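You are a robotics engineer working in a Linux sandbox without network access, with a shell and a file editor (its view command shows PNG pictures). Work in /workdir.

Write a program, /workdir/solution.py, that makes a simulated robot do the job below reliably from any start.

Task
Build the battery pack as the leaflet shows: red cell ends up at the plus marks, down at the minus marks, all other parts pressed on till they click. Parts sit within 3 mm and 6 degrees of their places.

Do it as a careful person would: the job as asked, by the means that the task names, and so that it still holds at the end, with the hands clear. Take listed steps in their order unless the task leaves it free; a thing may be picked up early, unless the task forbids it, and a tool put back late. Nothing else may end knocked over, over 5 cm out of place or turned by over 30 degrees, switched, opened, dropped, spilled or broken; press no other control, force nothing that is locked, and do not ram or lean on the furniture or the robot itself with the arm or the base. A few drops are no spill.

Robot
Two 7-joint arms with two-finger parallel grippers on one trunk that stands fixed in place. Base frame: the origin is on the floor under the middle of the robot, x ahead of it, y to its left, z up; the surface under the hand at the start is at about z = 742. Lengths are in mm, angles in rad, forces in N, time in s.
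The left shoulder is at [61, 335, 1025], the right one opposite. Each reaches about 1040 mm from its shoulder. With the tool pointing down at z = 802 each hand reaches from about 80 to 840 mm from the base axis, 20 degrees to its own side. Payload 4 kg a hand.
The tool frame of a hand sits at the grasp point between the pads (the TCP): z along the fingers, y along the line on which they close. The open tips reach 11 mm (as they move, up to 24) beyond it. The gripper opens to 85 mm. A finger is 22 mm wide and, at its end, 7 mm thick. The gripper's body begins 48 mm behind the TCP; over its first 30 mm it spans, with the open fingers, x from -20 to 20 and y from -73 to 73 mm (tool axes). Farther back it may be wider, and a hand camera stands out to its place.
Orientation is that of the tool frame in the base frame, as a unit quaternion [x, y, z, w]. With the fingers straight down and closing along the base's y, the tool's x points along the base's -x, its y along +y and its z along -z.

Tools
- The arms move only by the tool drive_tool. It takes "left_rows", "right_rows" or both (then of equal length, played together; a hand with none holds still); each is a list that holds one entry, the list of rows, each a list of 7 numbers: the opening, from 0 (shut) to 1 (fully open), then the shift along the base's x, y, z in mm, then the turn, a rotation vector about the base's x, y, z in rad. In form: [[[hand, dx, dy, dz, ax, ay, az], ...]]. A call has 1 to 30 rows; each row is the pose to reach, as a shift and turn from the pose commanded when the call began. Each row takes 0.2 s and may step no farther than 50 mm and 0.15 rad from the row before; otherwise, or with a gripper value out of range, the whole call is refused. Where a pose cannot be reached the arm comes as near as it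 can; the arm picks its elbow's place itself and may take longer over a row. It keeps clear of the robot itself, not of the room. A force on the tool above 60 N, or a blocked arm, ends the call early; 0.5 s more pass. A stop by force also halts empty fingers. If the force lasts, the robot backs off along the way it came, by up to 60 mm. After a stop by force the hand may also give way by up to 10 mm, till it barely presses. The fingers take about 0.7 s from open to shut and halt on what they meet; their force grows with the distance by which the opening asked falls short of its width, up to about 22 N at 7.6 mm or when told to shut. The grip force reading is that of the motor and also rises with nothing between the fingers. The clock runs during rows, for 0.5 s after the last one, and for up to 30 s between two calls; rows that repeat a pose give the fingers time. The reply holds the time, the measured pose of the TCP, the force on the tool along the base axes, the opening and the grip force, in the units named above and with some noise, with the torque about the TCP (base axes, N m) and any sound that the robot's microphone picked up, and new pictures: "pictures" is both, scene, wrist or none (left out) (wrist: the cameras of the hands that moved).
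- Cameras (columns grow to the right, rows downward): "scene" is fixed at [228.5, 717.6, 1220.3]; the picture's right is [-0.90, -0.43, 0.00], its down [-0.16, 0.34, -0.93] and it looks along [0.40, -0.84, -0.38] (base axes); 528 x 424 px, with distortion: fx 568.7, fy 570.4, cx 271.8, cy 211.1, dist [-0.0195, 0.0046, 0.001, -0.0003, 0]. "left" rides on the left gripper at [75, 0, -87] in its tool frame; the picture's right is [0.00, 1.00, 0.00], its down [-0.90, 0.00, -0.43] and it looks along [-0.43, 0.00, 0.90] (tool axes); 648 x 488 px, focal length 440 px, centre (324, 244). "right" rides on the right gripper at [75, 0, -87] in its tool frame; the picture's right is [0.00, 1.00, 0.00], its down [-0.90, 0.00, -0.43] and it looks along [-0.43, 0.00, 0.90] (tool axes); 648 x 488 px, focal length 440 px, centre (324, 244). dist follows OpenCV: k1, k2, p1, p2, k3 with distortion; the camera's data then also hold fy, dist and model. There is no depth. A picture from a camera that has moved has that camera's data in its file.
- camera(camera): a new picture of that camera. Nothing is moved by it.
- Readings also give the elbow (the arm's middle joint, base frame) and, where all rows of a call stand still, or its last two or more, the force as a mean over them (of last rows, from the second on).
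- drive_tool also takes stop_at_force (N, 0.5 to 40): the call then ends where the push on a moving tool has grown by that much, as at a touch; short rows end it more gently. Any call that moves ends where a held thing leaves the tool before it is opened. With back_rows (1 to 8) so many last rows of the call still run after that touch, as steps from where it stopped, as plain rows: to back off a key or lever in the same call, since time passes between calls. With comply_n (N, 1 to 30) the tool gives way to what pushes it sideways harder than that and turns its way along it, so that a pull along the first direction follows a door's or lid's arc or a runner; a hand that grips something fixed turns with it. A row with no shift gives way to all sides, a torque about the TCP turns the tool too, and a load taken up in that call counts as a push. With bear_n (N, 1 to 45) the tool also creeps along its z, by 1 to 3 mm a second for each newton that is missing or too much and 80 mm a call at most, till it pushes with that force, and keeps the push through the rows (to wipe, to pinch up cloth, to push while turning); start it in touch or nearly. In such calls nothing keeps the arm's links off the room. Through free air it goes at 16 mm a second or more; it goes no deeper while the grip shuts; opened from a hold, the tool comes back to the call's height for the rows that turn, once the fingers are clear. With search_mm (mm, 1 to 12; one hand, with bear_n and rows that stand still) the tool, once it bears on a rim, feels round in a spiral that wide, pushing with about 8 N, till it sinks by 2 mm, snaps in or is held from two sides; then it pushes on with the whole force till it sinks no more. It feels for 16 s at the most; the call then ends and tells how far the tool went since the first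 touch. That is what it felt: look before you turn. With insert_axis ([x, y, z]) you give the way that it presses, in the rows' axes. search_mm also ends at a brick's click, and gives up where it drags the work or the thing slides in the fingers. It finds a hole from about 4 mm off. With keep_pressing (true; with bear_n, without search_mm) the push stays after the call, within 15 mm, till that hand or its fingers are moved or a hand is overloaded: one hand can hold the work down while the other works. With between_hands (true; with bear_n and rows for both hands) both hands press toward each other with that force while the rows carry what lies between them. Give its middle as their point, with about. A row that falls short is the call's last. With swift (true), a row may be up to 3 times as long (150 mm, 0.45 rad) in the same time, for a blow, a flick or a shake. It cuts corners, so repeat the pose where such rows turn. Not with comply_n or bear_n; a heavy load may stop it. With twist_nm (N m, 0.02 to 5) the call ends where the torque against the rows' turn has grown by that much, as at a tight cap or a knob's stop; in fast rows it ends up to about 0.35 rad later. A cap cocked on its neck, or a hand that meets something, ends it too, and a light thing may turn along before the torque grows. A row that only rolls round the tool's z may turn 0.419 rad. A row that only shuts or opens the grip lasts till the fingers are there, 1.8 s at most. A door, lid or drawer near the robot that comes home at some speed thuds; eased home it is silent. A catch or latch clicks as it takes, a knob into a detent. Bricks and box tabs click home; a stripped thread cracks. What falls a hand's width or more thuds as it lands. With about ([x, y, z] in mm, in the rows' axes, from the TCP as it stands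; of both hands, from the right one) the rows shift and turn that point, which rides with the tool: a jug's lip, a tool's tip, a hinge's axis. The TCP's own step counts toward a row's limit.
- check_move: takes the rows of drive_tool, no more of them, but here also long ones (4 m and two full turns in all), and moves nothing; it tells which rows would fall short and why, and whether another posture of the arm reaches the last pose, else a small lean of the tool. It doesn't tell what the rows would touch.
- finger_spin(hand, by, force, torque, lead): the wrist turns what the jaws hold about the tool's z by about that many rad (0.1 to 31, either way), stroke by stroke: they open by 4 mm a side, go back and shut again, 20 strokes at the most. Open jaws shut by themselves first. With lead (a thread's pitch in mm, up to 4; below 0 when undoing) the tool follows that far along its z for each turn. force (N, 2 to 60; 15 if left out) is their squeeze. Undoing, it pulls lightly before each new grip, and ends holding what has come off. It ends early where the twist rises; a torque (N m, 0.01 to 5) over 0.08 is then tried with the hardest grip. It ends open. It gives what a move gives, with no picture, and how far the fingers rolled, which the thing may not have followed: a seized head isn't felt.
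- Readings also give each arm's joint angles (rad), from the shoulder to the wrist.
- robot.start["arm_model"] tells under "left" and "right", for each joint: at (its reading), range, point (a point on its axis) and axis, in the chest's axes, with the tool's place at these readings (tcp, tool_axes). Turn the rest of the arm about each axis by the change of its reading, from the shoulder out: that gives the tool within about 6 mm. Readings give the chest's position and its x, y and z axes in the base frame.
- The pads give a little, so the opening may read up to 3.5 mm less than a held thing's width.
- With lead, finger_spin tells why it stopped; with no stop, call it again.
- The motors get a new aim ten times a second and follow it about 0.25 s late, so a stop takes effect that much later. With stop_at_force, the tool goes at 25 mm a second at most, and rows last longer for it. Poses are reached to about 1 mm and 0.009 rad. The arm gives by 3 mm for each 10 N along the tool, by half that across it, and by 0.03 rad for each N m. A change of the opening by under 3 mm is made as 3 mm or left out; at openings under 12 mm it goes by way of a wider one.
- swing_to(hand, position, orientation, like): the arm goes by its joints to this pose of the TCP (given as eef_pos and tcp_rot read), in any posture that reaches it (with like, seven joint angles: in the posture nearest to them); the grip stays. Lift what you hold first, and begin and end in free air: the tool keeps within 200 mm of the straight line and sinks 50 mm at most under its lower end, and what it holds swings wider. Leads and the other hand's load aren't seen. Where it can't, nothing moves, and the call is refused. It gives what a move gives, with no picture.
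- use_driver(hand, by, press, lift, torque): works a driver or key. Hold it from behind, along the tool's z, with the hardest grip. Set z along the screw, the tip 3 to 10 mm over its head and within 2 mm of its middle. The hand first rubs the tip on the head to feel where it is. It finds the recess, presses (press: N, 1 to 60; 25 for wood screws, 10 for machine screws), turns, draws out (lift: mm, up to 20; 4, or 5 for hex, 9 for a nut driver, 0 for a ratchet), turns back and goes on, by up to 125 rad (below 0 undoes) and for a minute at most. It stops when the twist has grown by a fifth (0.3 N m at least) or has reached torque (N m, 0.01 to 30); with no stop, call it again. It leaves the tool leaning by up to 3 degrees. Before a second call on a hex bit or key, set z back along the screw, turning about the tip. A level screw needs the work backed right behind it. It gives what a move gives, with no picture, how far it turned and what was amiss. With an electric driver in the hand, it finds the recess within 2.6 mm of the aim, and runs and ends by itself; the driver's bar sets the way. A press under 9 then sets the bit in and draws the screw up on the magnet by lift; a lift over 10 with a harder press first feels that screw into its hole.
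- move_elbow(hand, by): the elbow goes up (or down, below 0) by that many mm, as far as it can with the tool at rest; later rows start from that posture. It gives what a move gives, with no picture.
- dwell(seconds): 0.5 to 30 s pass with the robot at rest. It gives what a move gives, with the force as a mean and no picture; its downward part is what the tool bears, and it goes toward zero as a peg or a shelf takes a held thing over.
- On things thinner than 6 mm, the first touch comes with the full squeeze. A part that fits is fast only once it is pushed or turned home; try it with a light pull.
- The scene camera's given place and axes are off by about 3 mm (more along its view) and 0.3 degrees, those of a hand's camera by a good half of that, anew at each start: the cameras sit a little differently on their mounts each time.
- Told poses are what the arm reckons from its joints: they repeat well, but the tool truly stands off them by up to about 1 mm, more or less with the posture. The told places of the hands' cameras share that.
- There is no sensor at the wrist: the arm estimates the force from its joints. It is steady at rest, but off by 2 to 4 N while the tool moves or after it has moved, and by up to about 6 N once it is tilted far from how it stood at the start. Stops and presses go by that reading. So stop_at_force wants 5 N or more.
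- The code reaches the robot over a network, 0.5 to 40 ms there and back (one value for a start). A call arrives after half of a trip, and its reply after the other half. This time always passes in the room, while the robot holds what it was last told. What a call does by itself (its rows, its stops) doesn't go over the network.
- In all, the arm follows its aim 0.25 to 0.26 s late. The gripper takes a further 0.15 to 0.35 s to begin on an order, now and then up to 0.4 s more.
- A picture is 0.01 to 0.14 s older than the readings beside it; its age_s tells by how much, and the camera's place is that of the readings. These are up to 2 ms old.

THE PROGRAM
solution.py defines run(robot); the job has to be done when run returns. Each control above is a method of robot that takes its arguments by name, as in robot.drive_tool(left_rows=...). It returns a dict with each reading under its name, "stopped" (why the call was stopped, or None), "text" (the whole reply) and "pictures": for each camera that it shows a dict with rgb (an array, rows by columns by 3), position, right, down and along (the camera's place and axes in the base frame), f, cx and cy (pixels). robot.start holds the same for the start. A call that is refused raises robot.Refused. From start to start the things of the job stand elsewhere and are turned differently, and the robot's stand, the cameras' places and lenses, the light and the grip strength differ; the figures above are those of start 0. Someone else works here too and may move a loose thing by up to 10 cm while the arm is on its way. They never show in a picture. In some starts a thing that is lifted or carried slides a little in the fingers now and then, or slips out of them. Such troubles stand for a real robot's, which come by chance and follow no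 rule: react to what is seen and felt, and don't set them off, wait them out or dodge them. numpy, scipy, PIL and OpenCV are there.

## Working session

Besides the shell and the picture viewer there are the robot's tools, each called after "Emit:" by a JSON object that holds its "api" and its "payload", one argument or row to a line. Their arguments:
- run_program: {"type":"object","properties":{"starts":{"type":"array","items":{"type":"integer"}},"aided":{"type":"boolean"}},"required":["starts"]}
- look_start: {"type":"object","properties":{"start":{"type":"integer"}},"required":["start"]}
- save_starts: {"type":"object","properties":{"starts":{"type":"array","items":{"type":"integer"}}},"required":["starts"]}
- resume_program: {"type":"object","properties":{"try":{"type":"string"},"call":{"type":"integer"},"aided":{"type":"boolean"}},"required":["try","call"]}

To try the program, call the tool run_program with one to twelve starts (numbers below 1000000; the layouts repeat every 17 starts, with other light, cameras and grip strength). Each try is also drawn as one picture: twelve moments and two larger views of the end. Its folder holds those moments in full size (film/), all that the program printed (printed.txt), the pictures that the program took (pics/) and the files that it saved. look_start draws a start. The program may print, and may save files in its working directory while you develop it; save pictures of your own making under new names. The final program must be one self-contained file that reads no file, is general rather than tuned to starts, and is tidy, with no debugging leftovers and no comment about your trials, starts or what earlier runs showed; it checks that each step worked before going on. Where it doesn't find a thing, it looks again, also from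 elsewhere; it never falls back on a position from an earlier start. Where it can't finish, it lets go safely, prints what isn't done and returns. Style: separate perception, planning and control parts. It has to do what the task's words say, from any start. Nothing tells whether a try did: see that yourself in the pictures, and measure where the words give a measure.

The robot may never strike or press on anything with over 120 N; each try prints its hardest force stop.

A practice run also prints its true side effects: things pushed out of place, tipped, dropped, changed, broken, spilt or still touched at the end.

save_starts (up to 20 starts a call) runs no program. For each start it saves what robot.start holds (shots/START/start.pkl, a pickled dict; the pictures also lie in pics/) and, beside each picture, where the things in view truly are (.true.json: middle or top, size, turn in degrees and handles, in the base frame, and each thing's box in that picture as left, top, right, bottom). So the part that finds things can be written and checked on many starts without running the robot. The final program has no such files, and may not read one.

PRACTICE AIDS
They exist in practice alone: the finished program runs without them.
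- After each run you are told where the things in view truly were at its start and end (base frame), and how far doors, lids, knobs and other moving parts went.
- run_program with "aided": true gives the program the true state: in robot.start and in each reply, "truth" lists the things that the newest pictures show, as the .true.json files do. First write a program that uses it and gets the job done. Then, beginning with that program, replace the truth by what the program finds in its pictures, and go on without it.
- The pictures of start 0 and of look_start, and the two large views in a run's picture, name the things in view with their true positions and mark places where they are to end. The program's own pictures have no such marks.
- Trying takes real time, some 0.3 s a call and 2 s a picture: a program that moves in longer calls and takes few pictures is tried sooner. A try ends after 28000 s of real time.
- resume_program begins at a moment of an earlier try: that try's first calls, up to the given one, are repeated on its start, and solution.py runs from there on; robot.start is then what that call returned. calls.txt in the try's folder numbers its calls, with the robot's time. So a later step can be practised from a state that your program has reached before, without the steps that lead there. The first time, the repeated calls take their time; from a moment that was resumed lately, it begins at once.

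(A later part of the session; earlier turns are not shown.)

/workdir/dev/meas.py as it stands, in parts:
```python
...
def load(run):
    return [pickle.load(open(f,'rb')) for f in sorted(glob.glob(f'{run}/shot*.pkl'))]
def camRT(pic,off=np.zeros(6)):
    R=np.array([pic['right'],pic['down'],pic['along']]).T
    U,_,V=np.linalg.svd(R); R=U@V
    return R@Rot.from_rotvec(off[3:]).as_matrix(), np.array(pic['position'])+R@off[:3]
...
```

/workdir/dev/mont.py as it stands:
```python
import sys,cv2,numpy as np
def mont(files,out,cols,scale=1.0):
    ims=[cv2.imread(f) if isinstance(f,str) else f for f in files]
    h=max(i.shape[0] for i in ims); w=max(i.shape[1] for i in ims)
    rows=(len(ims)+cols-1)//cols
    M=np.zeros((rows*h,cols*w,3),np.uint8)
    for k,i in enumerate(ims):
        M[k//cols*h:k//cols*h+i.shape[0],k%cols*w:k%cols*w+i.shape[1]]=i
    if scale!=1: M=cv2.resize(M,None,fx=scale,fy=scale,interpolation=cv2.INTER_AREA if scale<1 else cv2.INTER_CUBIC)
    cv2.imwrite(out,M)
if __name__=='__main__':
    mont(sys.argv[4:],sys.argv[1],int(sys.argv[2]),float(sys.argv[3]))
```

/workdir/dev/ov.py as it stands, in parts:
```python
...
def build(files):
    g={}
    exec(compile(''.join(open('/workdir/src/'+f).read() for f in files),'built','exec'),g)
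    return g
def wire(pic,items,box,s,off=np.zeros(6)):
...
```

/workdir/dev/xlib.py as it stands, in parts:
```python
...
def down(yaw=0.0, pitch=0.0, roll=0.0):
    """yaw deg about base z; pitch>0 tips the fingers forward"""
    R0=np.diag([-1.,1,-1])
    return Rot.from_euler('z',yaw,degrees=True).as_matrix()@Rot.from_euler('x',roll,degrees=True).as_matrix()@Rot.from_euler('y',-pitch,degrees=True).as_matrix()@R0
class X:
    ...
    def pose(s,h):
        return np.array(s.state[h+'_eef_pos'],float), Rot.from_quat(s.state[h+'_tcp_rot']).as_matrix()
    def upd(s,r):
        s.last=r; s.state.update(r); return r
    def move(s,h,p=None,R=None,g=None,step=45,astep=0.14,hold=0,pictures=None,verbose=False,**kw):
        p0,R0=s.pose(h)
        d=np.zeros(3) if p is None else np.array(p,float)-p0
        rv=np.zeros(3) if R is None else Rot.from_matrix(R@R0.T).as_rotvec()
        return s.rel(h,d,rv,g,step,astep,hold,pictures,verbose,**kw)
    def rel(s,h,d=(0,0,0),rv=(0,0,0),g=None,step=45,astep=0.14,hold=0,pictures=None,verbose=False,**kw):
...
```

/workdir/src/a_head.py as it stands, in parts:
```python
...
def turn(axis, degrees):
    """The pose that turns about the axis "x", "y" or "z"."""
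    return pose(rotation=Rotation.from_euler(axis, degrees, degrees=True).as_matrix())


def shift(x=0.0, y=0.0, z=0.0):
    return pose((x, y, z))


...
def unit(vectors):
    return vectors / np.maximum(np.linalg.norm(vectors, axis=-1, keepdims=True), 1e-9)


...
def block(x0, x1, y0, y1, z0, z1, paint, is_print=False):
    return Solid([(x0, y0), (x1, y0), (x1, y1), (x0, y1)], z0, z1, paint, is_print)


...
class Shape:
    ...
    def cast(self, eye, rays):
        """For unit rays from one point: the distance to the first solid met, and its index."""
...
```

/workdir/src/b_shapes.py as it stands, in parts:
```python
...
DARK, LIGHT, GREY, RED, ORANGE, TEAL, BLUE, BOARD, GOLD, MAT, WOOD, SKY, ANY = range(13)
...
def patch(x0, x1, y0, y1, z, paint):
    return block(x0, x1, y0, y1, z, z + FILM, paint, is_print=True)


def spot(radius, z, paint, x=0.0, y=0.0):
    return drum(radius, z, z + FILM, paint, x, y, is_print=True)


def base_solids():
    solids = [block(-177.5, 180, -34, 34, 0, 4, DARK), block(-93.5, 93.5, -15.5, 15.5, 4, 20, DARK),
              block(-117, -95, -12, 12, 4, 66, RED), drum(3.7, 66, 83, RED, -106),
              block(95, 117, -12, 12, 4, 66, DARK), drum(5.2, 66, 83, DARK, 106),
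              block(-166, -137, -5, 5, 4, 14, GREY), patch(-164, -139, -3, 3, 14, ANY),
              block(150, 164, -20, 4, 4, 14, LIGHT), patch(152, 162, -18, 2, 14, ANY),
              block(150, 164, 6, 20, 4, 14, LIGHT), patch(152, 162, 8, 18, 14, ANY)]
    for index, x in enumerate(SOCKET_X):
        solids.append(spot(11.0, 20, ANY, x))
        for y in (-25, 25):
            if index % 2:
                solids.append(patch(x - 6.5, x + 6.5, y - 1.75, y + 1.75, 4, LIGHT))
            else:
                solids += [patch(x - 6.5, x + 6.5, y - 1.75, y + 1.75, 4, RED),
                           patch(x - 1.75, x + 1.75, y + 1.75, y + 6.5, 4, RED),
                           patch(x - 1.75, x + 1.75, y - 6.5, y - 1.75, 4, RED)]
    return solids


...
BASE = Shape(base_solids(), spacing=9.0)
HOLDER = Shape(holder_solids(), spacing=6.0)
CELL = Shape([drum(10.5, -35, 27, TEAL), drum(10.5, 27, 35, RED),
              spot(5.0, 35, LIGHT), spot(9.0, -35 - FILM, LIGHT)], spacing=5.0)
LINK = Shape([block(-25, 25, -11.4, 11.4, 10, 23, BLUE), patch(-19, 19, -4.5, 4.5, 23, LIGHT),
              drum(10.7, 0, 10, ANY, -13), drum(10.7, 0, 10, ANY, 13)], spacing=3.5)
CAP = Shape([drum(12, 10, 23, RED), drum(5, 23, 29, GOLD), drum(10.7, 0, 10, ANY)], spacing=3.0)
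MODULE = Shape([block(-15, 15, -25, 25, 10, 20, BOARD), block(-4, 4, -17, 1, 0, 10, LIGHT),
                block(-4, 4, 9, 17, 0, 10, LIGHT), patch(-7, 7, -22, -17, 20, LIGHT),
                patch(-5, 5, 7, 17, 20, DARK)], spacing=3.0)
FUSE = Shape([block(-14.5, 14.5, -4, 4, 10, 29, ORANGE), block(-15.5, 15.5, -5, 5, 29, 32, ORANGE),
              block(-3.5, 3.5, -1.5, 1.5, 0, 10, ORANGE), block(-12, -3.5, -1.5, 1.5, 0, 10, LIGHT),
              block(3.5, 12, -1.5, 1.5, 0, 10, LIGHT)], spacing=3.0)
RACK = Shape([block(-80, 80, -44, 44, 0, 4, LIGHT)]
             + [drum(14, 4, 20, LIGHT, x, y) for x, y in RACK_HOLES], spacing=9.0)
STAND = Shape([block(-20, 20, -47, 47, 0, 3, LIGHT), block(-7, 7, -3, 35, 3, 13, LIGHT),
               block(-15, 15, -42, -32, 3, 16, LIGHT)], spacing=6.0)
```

View /workdir/dev/m1.png

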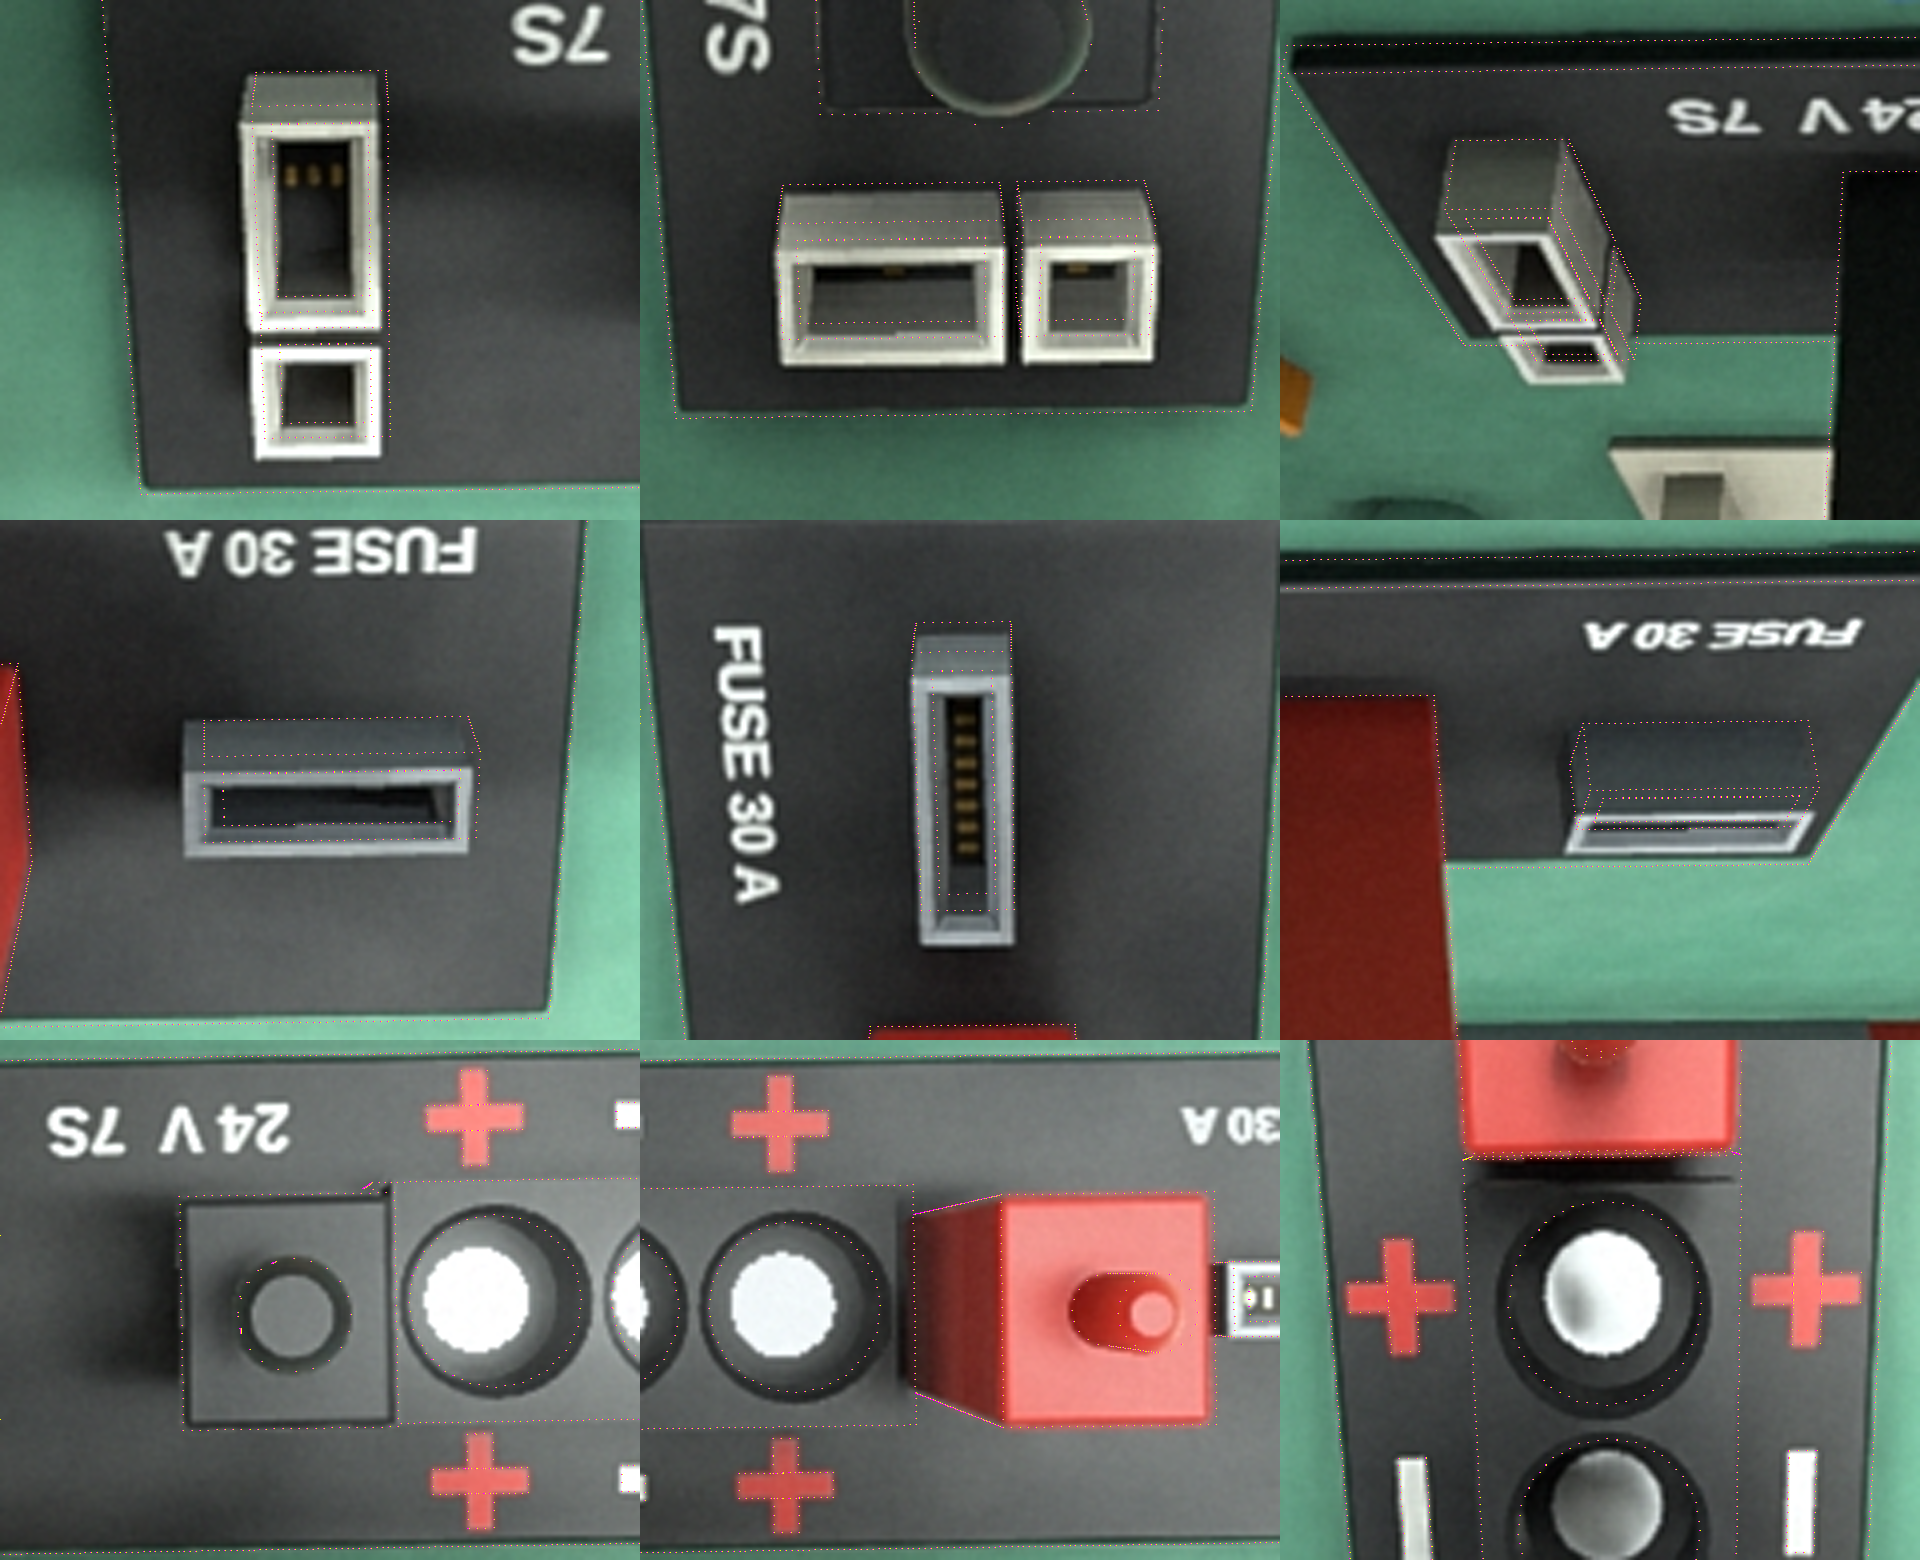

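```bash
cd /workdir
python3 - <<'E'
import re
p='/workdir/src/b_shapes.py'; s=open(p).read()
s=s.replace("block(-177.5, 180, -34, 34, 0, 4, DARK)","block(-177, 179.5, -33.6, 33.6, 0, 4, DARK)")
s=s.replace("block(-166, -137, -5, 5, 4, 14, GREY), patch(-164, -139, -3, 3, 14, ANY)","block(-165, -135, -5, 5, 4, 17, GREY)")
s=s.replace("block(150, 164, -20, 4, 4, 14, LIGHT), patch(152, 162, -18, 2, 14, ANY)","block(151, 165, -20, 4, 4, 17, LIGHT)")
s=s.replace("block(150, 164, 6, 20, 4, 14, LIGHT), patch(152, 162, 8, 18, 14, ANY)","block(151, 165, 6, 20, 4, 17, LIGHT)")
s=s.replace("spot(11.0, 20, ANY, x)","spot(12.3, 20, ANY, x)")
s=s.replace("block(-20, 20, -47, 47, 0, 3, LIGHT)","block(-24, 24, -51.5, 51.5, 0, 3, LIGHT)")
open(p,'w').write(s)
E
cat > dev/col.py <<'E'
from ov import *
globals().update(build(['a_head.py','b_shapes.py']))
import matplotlib; 
E
python3 -c "import matplotlib" ; python3 -c "import sklearn"; python3 -c "import torch"; python3 -c "import numba"
cat > dev/col.py <<'E'
from ov import *
globals().update(build(['a_head.py','b_shapes.py']))
SH={'battery pack base':(BASE,shift(-1.3,0,-41.5)),'teal battery cell':(CELL,np.eye(4)),'upper cell holder':(HOLDER,shift(0,0,-9)),'blue cell link':(LINK,shift(0,0,-11.5)),'red terminal cap':(CAP,shift(0,0,-14.5)),'green protection module':(MODULE,shift(0,0,-10)),'orange blade fuse':(FUSE,shift(0,0,-16)),'cell rack':(RACK,shift(0,0,-10))}
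def tpose(t):
    sh,o=SH[t['name']]
    return sh,shift(*t['centre'])@turn('z',t['yaw'])@turn('x',t['tilt'])@o
def labels(pic,things):
    R,eye=camRT(pic); v,u=np.mgrid[:488:1,:648:1]
    rays=unit(np.c_[(u.ravel()-324)/pic['f'],(v.ravel()-244)/pic['f'],np.ones(u.size)])@R.T
    dep=np.full(len(rays),np.inf); lab=np.full(len(rays),-1)
    for t in things:
        if t['name'] not in SH: continue
        sh,T=tpose(t)
        d,i=sh.cast((eye-T[:3,3])@T[:3,:3],rays@T[:3,:3]); m=d<dep; dep[m]=d[m]; lab[m]=sh.paints[i[m]]
    g=eye+rays*((741-eye[2])/rays[:,2])[:,None]
    return lab.reshape(488,648),g.reshape(488,648,3)
if __name__=='__main__':
    data=[]
    for s in range(17):
        st=pickle.load(open(f'shots/{s}/start.pkl','rb'))
        th={}
        for c in ('scene','left','right'):
            for t in json.load(open(f'shots/{s}/pics/000_{c}.true.json'))['things']: th[(t['name'],tuple(t['centre']))]=t
        for c in ('left','right'):
            pic=st['pictures'][c]; lab,g=labels(pic,th.values())
            rgb=cv2.GaussianBlur(pic['rgb'],(0,0),0.7)
            hsv=cv2.cvtColor(rgb.astype(np.float32)/255,cv2.COLOR_RGB2HSV)
            near=cv2.dilate((lab>=0).astype(np.uint8),np.ones((7,7)))>0
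            H,Sa,V=hsv.transpose(2,0,1)
            lab[~near&(H>130)&(H<178)&(Sa>0.2)&(V>0.15)]=MAT; lab[~near&(H>15)&(H<55)&(Sa>0.25)&(g[...,0]<450)]=WOOD; lab[~near&(H>195)&(H<225)&(Sa>0.2)&(g[...,1]>230)]=SKY
            lab[300:,:190]=-1; lab[300:,465:]=-1
            mat=np.median(rgb[lab==MAT],0); wood=np.median(rgb[lab==WOOD],0) if (lab==WOOD).any() else mat*0
            print(s,c,'mat',mat,(mat/mat[1]).round(2),'wood',wood,(wood/max(1,wood[1])).round(2))
            for k in range(12):
                m=cv2.erode((lab==k).astype(np.uint8),np.ones((5,5) if k!=LIGHT else (5,5)))>0
                px=rgb[m]
                if len(px): data.append((s,c,k,px[np.random.permutation(len(px))[:400]],mat))
    pickle.dump(data,open('dev/col.pkl','wb'))
E
python3 dev/col.py
cat > dev/col2.py <<'E'
import pickle,numpy as np,cv2
data=pickle.load(open('dev/col.pkl','rb'))
cols={0:(0,0,0),1:(200,200,200),2:(120,120,120),3:(0,0,255),4:(0,140,255),5:(200,200,0),6:(255,0,0),7:(0,120,0),8:(0,220,220),9:(120,230,120),10:(80,120,170),11:(255,180,180)}
im=np.full((1100,1500,3),255,np.uint8)
for s,c,k,px,mat in data:
    for row,gain in enumerate((np.ones(3),np.array([0.57,1,0.815])/(mat/mat[1]))):
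        hsv=cv2.cvtColor((px*gain)[None].astype(np.float32)/255,cv2.COLOR_RGB2HSV)[0]
        h=(hsv[:,0]+30)%360
        for hh,ss,vv in zip(h,hsv[:,1],hsv[:,2]):
            if hh<290: im[int(row*550+520-ss*500),int(hh*3.4)]=cols[k]
            im[int(row*550+520-ss*500),int(1000+min(vv,1.1)*440)]=cols[k]
for row in (0,1):
    for h in range(-30,260,15): cv2.putText(im,str(h),(int((h+30)*3.4),row*550+540),0,0.4,(0,0,0)); im[row*550+20:row*550+520:6,int((h+30)*3.4)]=0
    for s in range(11): cv2.putText(im,str(s/10),(975,row*550+520-s*50),0,0.4,(0,0,0)); im[row*550+520-s*50,::6]=0
cv2.imwrite('dev/m1.png',im)
E
python3 dev/col2.py
```

```text
0 left mat [103. 158. 129.] [0.65 1.   0.82] wood [235. 204. 152.] [1.15 1.   0.75]
0 right mat [ 97. 154. 127.] [0.63 1.   0.82] wood [190. 168. 124.] [1.13 1.   0.74]
1 left mat [112. 173. 151.] [0.65 1.   0.87] wood [228. 200. 157.] [1.14 1.   0.78]
1 right mat [ 94. 143. 126.] [0.66 1.   0.88] wood [182. 156. 123.] [1.17 1.   0.79]
2 left mat [ 70. 108.  86.] [0.65 1.   0.8 ] wood [170. 142. 102.] [1.2  1.   0.72]
2 right mat [ 76. 115.  91.] [0.66 1.   0.79] wood [183. 151. 108.] [1.21 1.   0.72]
3 left mat [ 93. 149. 130.] [0.62 1.   0.87] wood [212. 186. 146.] [1.14 1.   0.78]
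3 right mat [ 89. 145. 126.] [0.61 1.   0.87] wood [200. 180. 143.] [1.11 1.   0.79]
4 left mat [ 73. 107.  81.] [0.68 1.   0.76] wood [145. 114.  75.] [1.27 1.   0.66]
4 right mat [ 86. 128.  99.] [0.67 1.   0.77] wood [191. 156. 107.] [1.22 1.   0.69]
5 left mat [103. 156. 124.] [0.66 1.   0.79] wood [237. 201. 148.] [1.18 1.   0.74]
5 right mat [ 96. 143. 114.] [0.67 1.   0.8 ] wood [181. 150. 104.] [1.21 1.   0.69]
6 left mat [116. 175. 142.] [0.66 1.   0.81] wood [254. 216. 158.] [1.18 1.   0.73]
6 right mat [ 95. 154. 127.] [0.62 1.   0.82] wood [186. 165. 122.] [1.13 1.   0.74]
7 left mat [ 58. 133.  80.] [0.44 1.   0.6 ] wood [210. 179. 131.] [1.17 1.   0.73]
7 right mat [102. 144. 116.] [0.71 1.   0.81] wood [212. 171. 124.] [1.24 1.   0.73]
8 left mat [ 90. 139. 117.] [0.65 1.   0.84] wood [218. 183. 141.] [1.19 1.   0.77]
8 right mat [ 95. 145. 123.] [0.66 1.   0.85] wood [201. 170. 127.] [1.18 1.   0.75]
9 left mat [102. 143. 115.] [0.71 1.   0.8 ] wood [226. 177. 129.] [1.28 1.   0.73]
9 right mat [ 79. 118.  96.] [0.67 1.   0.81] wood [162. 133.  97.] [1.22 1.   0.73]
10 left mat [101. 153. 122.] [0.66 1.   0.8 ] wood [217. 184. 134.] [1.18 1.   0.73]
10 right mat [111. 165. 131.] [0.67 1.   0.79] wood [211. 177. 125.] [1.19 1.   0.71]
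11 left mat [ 84. 135. 112.] [0.62 1.   0.83] wood [196. 172. 131.] [1.14 1.   0.76]
11 right mat [105. 169. 142.] [0.62 1.   0.84] wood [187. 167. 128.] [1.12 1.   0.77]
12 left mat [105. 162. 131.] [0.65 1.   0.81] wood [246. 212. 156.] [1.16 1.   0.74]
12 right mat [120. 180. 150.] [0.67 1.   0.83] wood [228. 192. 141.] [1.19 1.   0.73]
13 left mat [112. 162. 129.] [0.69 1.   0.8 ] wood [207. 170. 120.] [1.22 1.   0.71]
13 right mat [106. 150. 116.] [0.71 1.   0.77] wood [219. 179. 127.] [1.22 1.   0.71]
14 left mat [100. 152. 122.] [0.66 1.   0.8 ] wood [199. 166. 120.] [1.2  1.   0.72]
14 right mat [109. 159. 128.] [0.69 1.   0.81] wood [215. 178. 128.] [1.21 1.   0.72]
15 left mat [103. 152. 130.] [0.68 1.   0.86] wood [216. 182. 142.] [1.19 1.   0.78]
15 right mat [118. 169. 148.] [0.7  1.   0.88] wood [227. 187. 148.] [1.21 1.   0.79]
16 left mat [ 79. 124. 103.] [0.64 1.   0.83] wood [184. 157. 117.] [1.17 1.   0.75]
16 right mat [ 84. 139. 118.] [0.6  1.   0.85] wood [187. 172. 134.] [1.09 1.   0.78]Traceback (most recent call last):
  File "<string>", line 1, in <module>
    import matplotlib
ModuleNotFoundError: No module named 'matplotlib'
Traceback (most recent call last):
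  File "<string>", line 1, in <module>
    import sklearn
ModuleNotFoundError: No module named 'sklearn'
Traceback (most recent call last):
  File "<string>", line 1, in <module>
    import torch
ModuleNotFoundError: No module named 'torch'
Traceback (most recent call last):
  File "<string>", line 1, in <module>
    import numba
ModuleNotFoundError: No module named 'numba'
```

View /workdir/dev/m1.png

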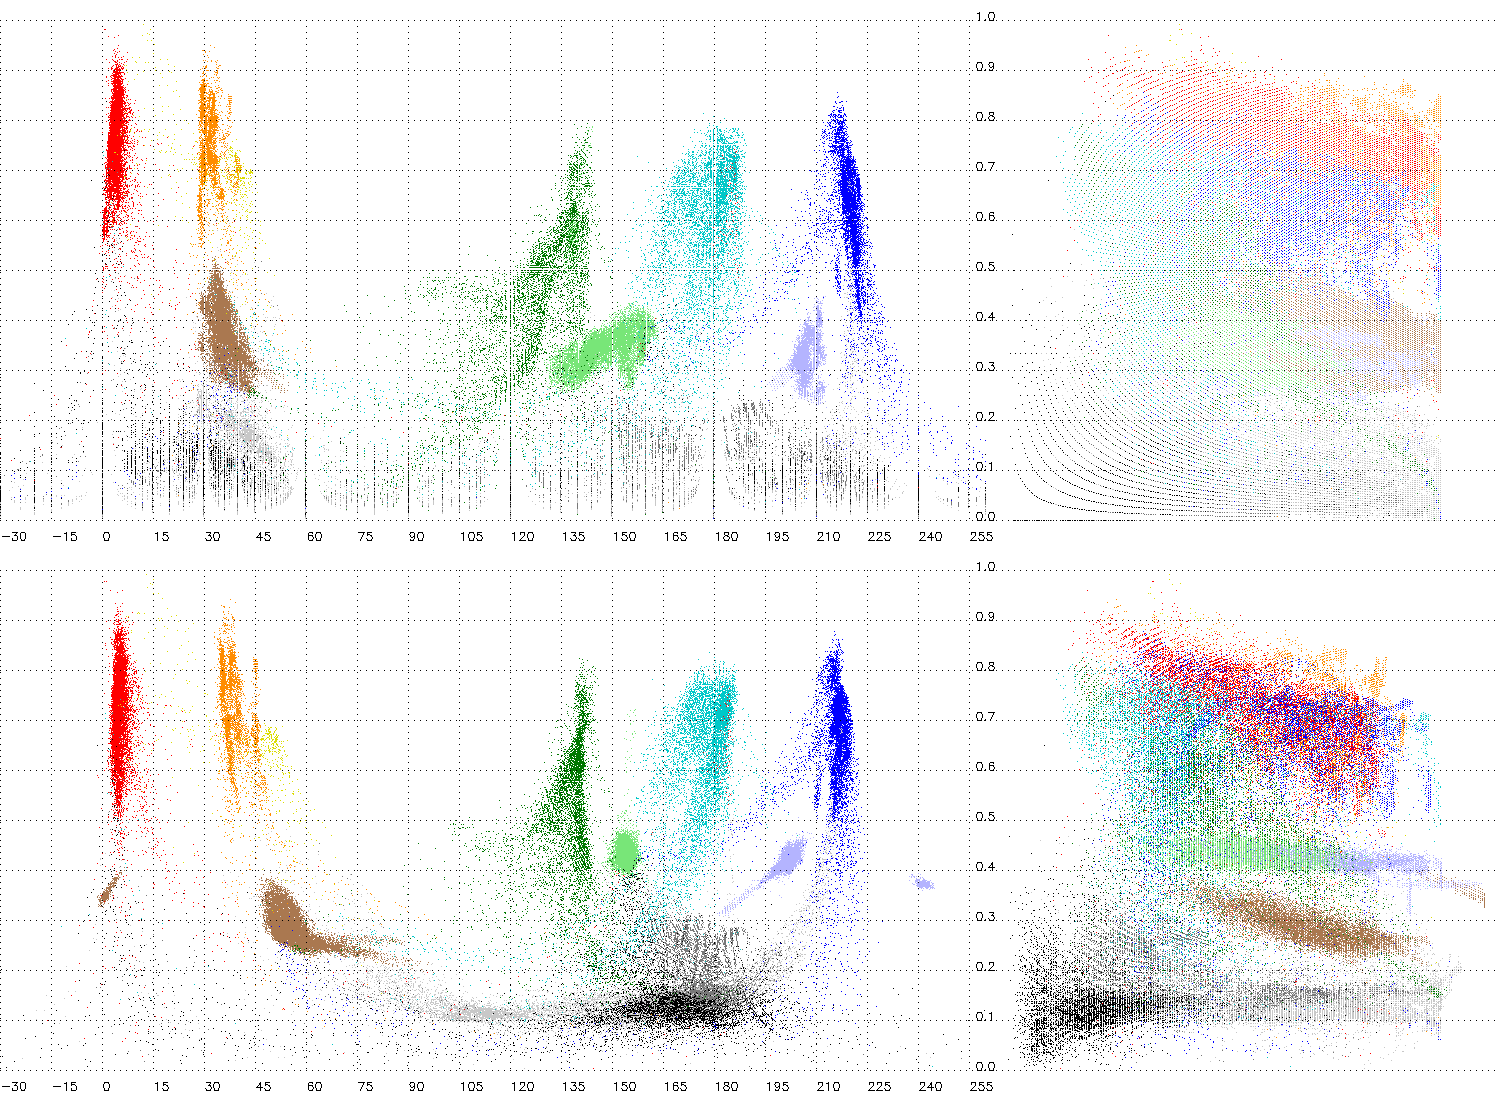

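```bash
cd /workdir; cat > dev/c1.py <<'E'
from ov import *
for run in ('runs/004_start0','runs/007_start0'):
  for s in load(run)[:8]:
    h=s['hand']; st=s['state']; R=Rot.from_quat(st[h+'_tcp_rot']).as_matrix(); Rc,e=camRT(s['pic'])
    print(h,(R.T@(e-st[h+'_eef_pos'])).round(2),np.degrees(Rot.from_matrix(R.T@Rc).as_euler('zyx')).round(2))
for k in range(8):
    st=pickle.load(open(f'shots/{k}/start.pkl','rb'))
    for h in ('left','right'):
        R=Rot.from_quat(st[h+'_tcp_rot']).as_matrix(); Rc,e=camRT(st['pictures'][h])
        print(k,h,(R.T@(e-st[h+'_eef_pos'])).round(2),np.degrees(Rot.from_matrix(R.T@Rc).as_euler('zyx')).round(2),end=' | ')
    print()
E
python3 dev/c1.py
cat > solution.py <<'E'
import sys; sys.path.insert(0,'/workdir/dev')
from xlib import *
def run(robot):
    x=X(robot); h='right'
    x.move('left',[400,400,1050],down(30))
    x.move(h,[500,-150,900],down(-90))
    def show(tag,p,R):
        pp,RR=x.pose(h); print(tag,(pp-p).round(2),Rot.from_matrix(RR@R.T).as_rotvec().round(4),x.state[h+'_contact_force'],x.state['time_s'])
    for p in ([550,-100,880],[450,-200,880]):
        p=np.array(p,float); R=down(-90)
        x.move(h,p,R); show('arrive',p,R)
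        for k in range(3): x.rel(h); show('still',p,R)
        for k in range(4): x.move(h,p,R); show('corr',p,R)
        for k in range(6): x.rel(h,[0.3,0,0]); show('+0.3x',p,R)
        x.move(h,p,R); show('corr',p,R)
        for k in range(4): p=p+[0,0,-10]; x.rel(h,[0,0,-10],step=4,stop_at_force=8); show('down10',p,R)
        x.upd(robot.dwell(seconds=2)); show('dwell',p,R)
        x.upd(robot.dwell(seconds=2)); show('dwell',p,R)
E
```

```text
right [ 75.67   0.35 -86.35] [ 9.005e+01 -2.559e+01  3.000e-02]
right [ 75.57   0.29 -85.95] [ 9.004e+01 -2.557e+01  4.000e-02]
right [ 7.53e+01  4.00e-02 -8.62e+01] [ 8.995e+01 -2.550e+01  1.000e-02]
right [ 75.12  -0.42 -86.09] [ 8.996e+01 -2.543e+01 -6.000e-02]
right [ 75.06  -0.52 -86.32] [ 8.999e+01 -2.540e+01 -1.000e-02]
right [ 75.19  -0.49 -86.27] [ 89.97 -25.45  -0.11]
right [ 75.26   0.17 -86.17] [ 8.999e+01 -2.547e+01 -7.000e-02]
right [ 74.96   0.52 -86.47] [ 9.01e+01 -2.55e+01  8.00e-02]
left [ 7.511e+01 -2.000e-02 -8.865e+01] [ 8.995e+01 -2.546e+01  2.000e-02]
left [ 75.47   0.27 -88.61] [ 9.003e+01 -2.550e+01  5.000e-02]
left [ 74.88   0.75 -88.34] [ 9.001e+01 -2.546e+01  1.000e-02]
right [ 75.37  -0.3  -86.03] [ 8.996e+01 -2.556e+01 -2.000e-02]
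right [ 75.37  -0.13 -86.27] [ 8.996e+01 -2.544e+01  7.000e-02]
left [ 74.1  -0.2 -86.5] [ 8.989e+01 -2.556e+01 -8.000e-02]
left [ 74.1   -0.55 -86.6 ] [ 89.89 -25.56  -0.3 ]
left [ 74.2  -0.2 -86.5] [ 8.989e+01 -2.556e+01 -7.000e-02]
0 left [ 75.3  -0.1 -88.5] [ 8.995e+01 -2.553e+01 -2.000e-02] | 0 right [ 75.3    0.15 -86.2 ] [ 9.004e+01 -2.550e+01  1.000e-02] | 
1 left [ 74.8  -0.6 -88.2] [ 89.98 -25.47  -0.15] | 1 right [ 75.03  -0.3  -86.35] [ 89.97 -25.46  -0.09] | 
2 left [ 74.3   -0.15 -88.6 ] [ 9.005e+01 -2.546e+01  3.000e-02] | 2 right [ 74.93  -0.5  -86.05] [ 8.995e+01 -2.542e+01  2.000e-02] | 
3 left [ 74.8   0.1 -88.4] [ 8.997e+01 -2.546e+01  3.000e-02] | 3 right [ 75.03  -0.2  -86.05] [ 9.003e+01 -2.540e+01  4.000e-02] | 
4 left [ 7.44e+01 -5.00e-02 -8.85e+01] [ 89.94 -25.47  -0.1 ] | 4 right [ 75.23  -0.6  -86.15] [ 8.996e+01 -2.544e+01 -6.000e-02] | 
5 left [ 75.2   -0.65 -88.7 ] [ 9.005e+01 -2.545e+01  6.000e-02] | 5 right [ 7.55e+01  2.00e-02 -8.60e+01] [ 8.995e+01 -2.542e+01  1.000e-02] | 
6 left [ 75.32  -0.3  -88.95] [ 8.998e+01 -2.540e+01  6.000e-02] | 6 right [ 75.9   0.2 -85.9] [ 8.987e+01 -2.546e+01 -3.000e-02] | 
7 left [ 75.2  -0.5 -88.4] [ 9.003e+01 -2.556e+01 -1.000e-02] | 7 right [ 75.1  -0.1 -85.9] [ 8.999e+01 -2.556e+01 -1.000e-02] | 
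```

Emit:
{"api": "run_program", "payload": {
  "starts": [0],
  "aided": true
}}

```text
start 0: the program ran to its end; ended at 48 s after 44 calls; force stops 0; side effects: none; picture: runs/008_start0/film.png
truly, at the start (base frame, mm): battery pack base middle [569.0, -111.0, 783.0], turned -89.0 degrees; teal battery cell middle [371.0, 68.0, 775.0], turned 99.0 degrees; teal battery cell middle [494.0, 126.0, 777.0], turned 106.0 degrees; teal battery cell middle [593.0, 167.0, 781.0], turned -90.0 degrees; teal battery cell middle [633.0, 167.0, 781.0], turned -90.0 degrees; teal battery cell middle [533.0, 215.0, 781.0], turned -90.0 degrees; teal battery cell middle [573.0, 215.0, 781.0], turned -90.0 degrees; teal battery cell middle [716.0, 278.0, 777.0], turned -76.0 degrees; upper cell holder middle [688.0, 10.0, 751.0], turned -89.0 degrees; blue cell link middle [718.0, -418.0, 753.0], turned 19.0 degrees; blue cell link middle [382.0, -297.0, 751.0], turned 46.0 degrees; blue cell link middle [490.0, -195.0, 753.0], turned 97.0 degrees; red terminal cap middle [688.0, -322.0, 756.0], turned 62.0 degrees; green protection module middle [408.0, -89.0, 750.0], turned 169.0 degrees; orange blade fuse middle [617.0, -342.0, 747.0], turned -160.0 degrees; cell rack middle [573.0, 191.0, 752.0], turned 0.0 degrees
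truly, at the end (base frame, mm): battery pack base middle [569.0, -111.0, 783.0], turned -89.0 degrees; teal battery cell middle [371.0, 68.0, 775.0], turned 99.0 degrees; teal battery cell middle [494.0, 126.0, 777.0], turned 106.0 degrees; teal battery cell middle [593.0, 167.0, 781.0], turned -90.0 degrees; teal battery cell middle [633.0, 167.0, 781.0], turned -90.0 degrees; teal battery cell middle [533.0, 215.0, 781.0], turned -90.0 degrees; teal battery cell middle [573.0, 215.0, 781.0], turned -90.0 degrees; teal battery cell middle [716.0, 278.0, 777.0], turned -76.0 degrees; upper cell holder middle [688.0, 10.0, 751.0], turned -89.0 degrees; blue cell link middle [718.0, -418.0, 753.0], turned 19.0 degrees; blue cell link middle [382.0, -297.0, 751.0], turned 46.0 degrees; blue cell link middle [490.0, -195.0, 753.0], turned 97.0 degrees; red terminal cap middle [688.0, -322.0, 756.0], turned 62.0 degrees; green protection module middle [408.0, -89.0, 750.0], turned 169.0 degrees; orange blade fuse middle [617.0, -342.0, 747.0], turned -160.0 degrees; fuse stand middle [673.0, -227.0, 750.0], turned 0.0 degrees
14  0.0028] [0.5, 0.3, -0.8] 11.2
corr [-0.3  0.2  0.8] [ 0.0042 -0.0014  0.0028] [0.0, -0.7, -0.9] 11.9
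+0.3x [0.7 0.6 0.9] [ 0.0042 -0.0014  0.0028] [-0.4, 0.0, -0.8] 12.7
+0.3x [0.5 0.5 0.9] [ 0.0042 -0.0014  0.0028] [-0.4, -0.1, -0.8] 13.4
+0.3x [0.6 0.5 1. ] [ 0.0042 -0.0014  0.0028] [-0.4, 0.0, -0.8] 14.1
+0.3x [0.6 0.5 0.9] [ 0.0042 -0.0014  0.0028] [-0.3, 0.1, -0.7] 14.8
+0.3x [1.7 1.  0.6] [ 0.0042 -0.0014  0.0028] [-0.4, 0.5, -1.6] 15.6
+0.3x [1.6 1.  0.6] [ 0.0042 -0.0014  0.0028] [-0.5, 0.4, -1.4] 16.3
corr [ 0.  -0.1  0.2] [-0.0071  0.0042 -0.0085] [-0.4, 0.1, -0.4] 17.0
down10 [-0.3  0.1 -0.6] [-0.0071  0.0042 -0.0071] [-0.8, 1.2, 0.2] 18.2
down10 [ 0.1 -0.6 -0.1] [-0.0071  0.0042 -0.0071] [-0.3, 0.6, 0.8] 19.3
down10 [ 0.4 -0.1 -0.1] [-0.0071  0.0042 -0.0071] [0.0, 0.2, 0.2] 20.4
down10 [ 0.1 -1.  -0.6] [-0.0071  0.0042 -0.0071] [0.3, 1.4, 0.0] 21.5
dwell [ 0.2 -0.9 -0.2] [-0.0071  0.0042 -0.0071] [0.3, 1.4, -0.1] 24.1
dwell [ 0.2 -0.9 -0.2] [-0.0071  0.0042 -0.0071] [0.3, 1.2, -0.2] 26.6
arrive [-0.1  0.3 -0.1] [ 0.0014 -0.0042 -0.0014] [0.7, 0.4, -1.0] 27.9
still [-0.3  0.6 -0.1] [ 0.      0.     -0.0028] [0.6, 0.6, -1.4] 28.6
still [-0.3  0.6 -0.2] [ 0.      0.     -0.0028] [0.7, 0.6, -1.3] 29.4
still [-0.3  0.6 -0.1] [ 0.      0.     -0.0028] [0.7, 0.5, -1.5] 30.1
corr [ 0.  -0.6  0.1] [ 0.      0.     -0.0028] [0.6, 1.2, -0.8] 30.8
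corr [0.8 1.  0.2] [0.     0.     0.0085] [-0.4, 0.6, -0.9] 31.6
corr [-0.5 -0.8 -0.2] [ 0.      0.     -0.0014] [0.4, 0.7, -0.9] 32.3
corr [ 0.1  0.6 -0.2] [ 0.      0.     -0.0014] [-0.5, -0.1, -0.5] 33.0
+0.3x [ 0.   0.4 -0.3] [ 0.      0.     -0.0014] [-0.3, 0.0, -0.5] 33.7
+0.3x [ 0.   0.4 -0.2] [ 0.      0.     -0.0014] [-0.3, 0.0, -0.6] 34.5
+0.3x [ 1.5  0.4 -0.1] [ 0.      0.     -0.0014] [-1.0, 0.7, -0.4] 35.2
+0.3x [ 1.3  0.5 -0.2] [ 0.      0.     -0.0014] [-1.0, 0.8, -0.4] 35.9
+0.3x [ 1.3  0.5 -0.1] [ 0.      0.     -0.0014] [-1.0, 0.8, -0.5] 36.6
+0.3x [ 1.9  0.7 -0.2] [ 0.      0.     -0.0014] [-1.3, 0.5, -0.7] 37.4
corr [-0.3 -0.7 -0.2] [ 0.      0.     -0.0014] [-0.2, 1.1, -0.2] 38.1
down10 [ 0.4 -0.4  0.1] [ 0.  0. -0.] [1.4, -0.1, -0.4] 39.2
down10 [ 0.6 -0.1  0.5] [ 0.      0.     -0.0014] [0.9, 0.2, -0.8] 40.4
down10 [-0.2 -0.2  0.2] [-0.      0.0028 -0.0014] [1.2, 1.2, -0.8] 41.5
down10 [ 0.  -0.5  0.3] [ 0.      0.     -0.0014] [0.3, 1.1, 0.2] 42.6
dwell [ 0.  -0.4  0.4] [ 0.      0.     -0.0014] [0.3, 1.1, 0.3] 45.1
dwell [ 0.  -0.4  0.4] [ 0.      0.     -0.0014] [0.4, 1.0, 0.3] 47.7
```

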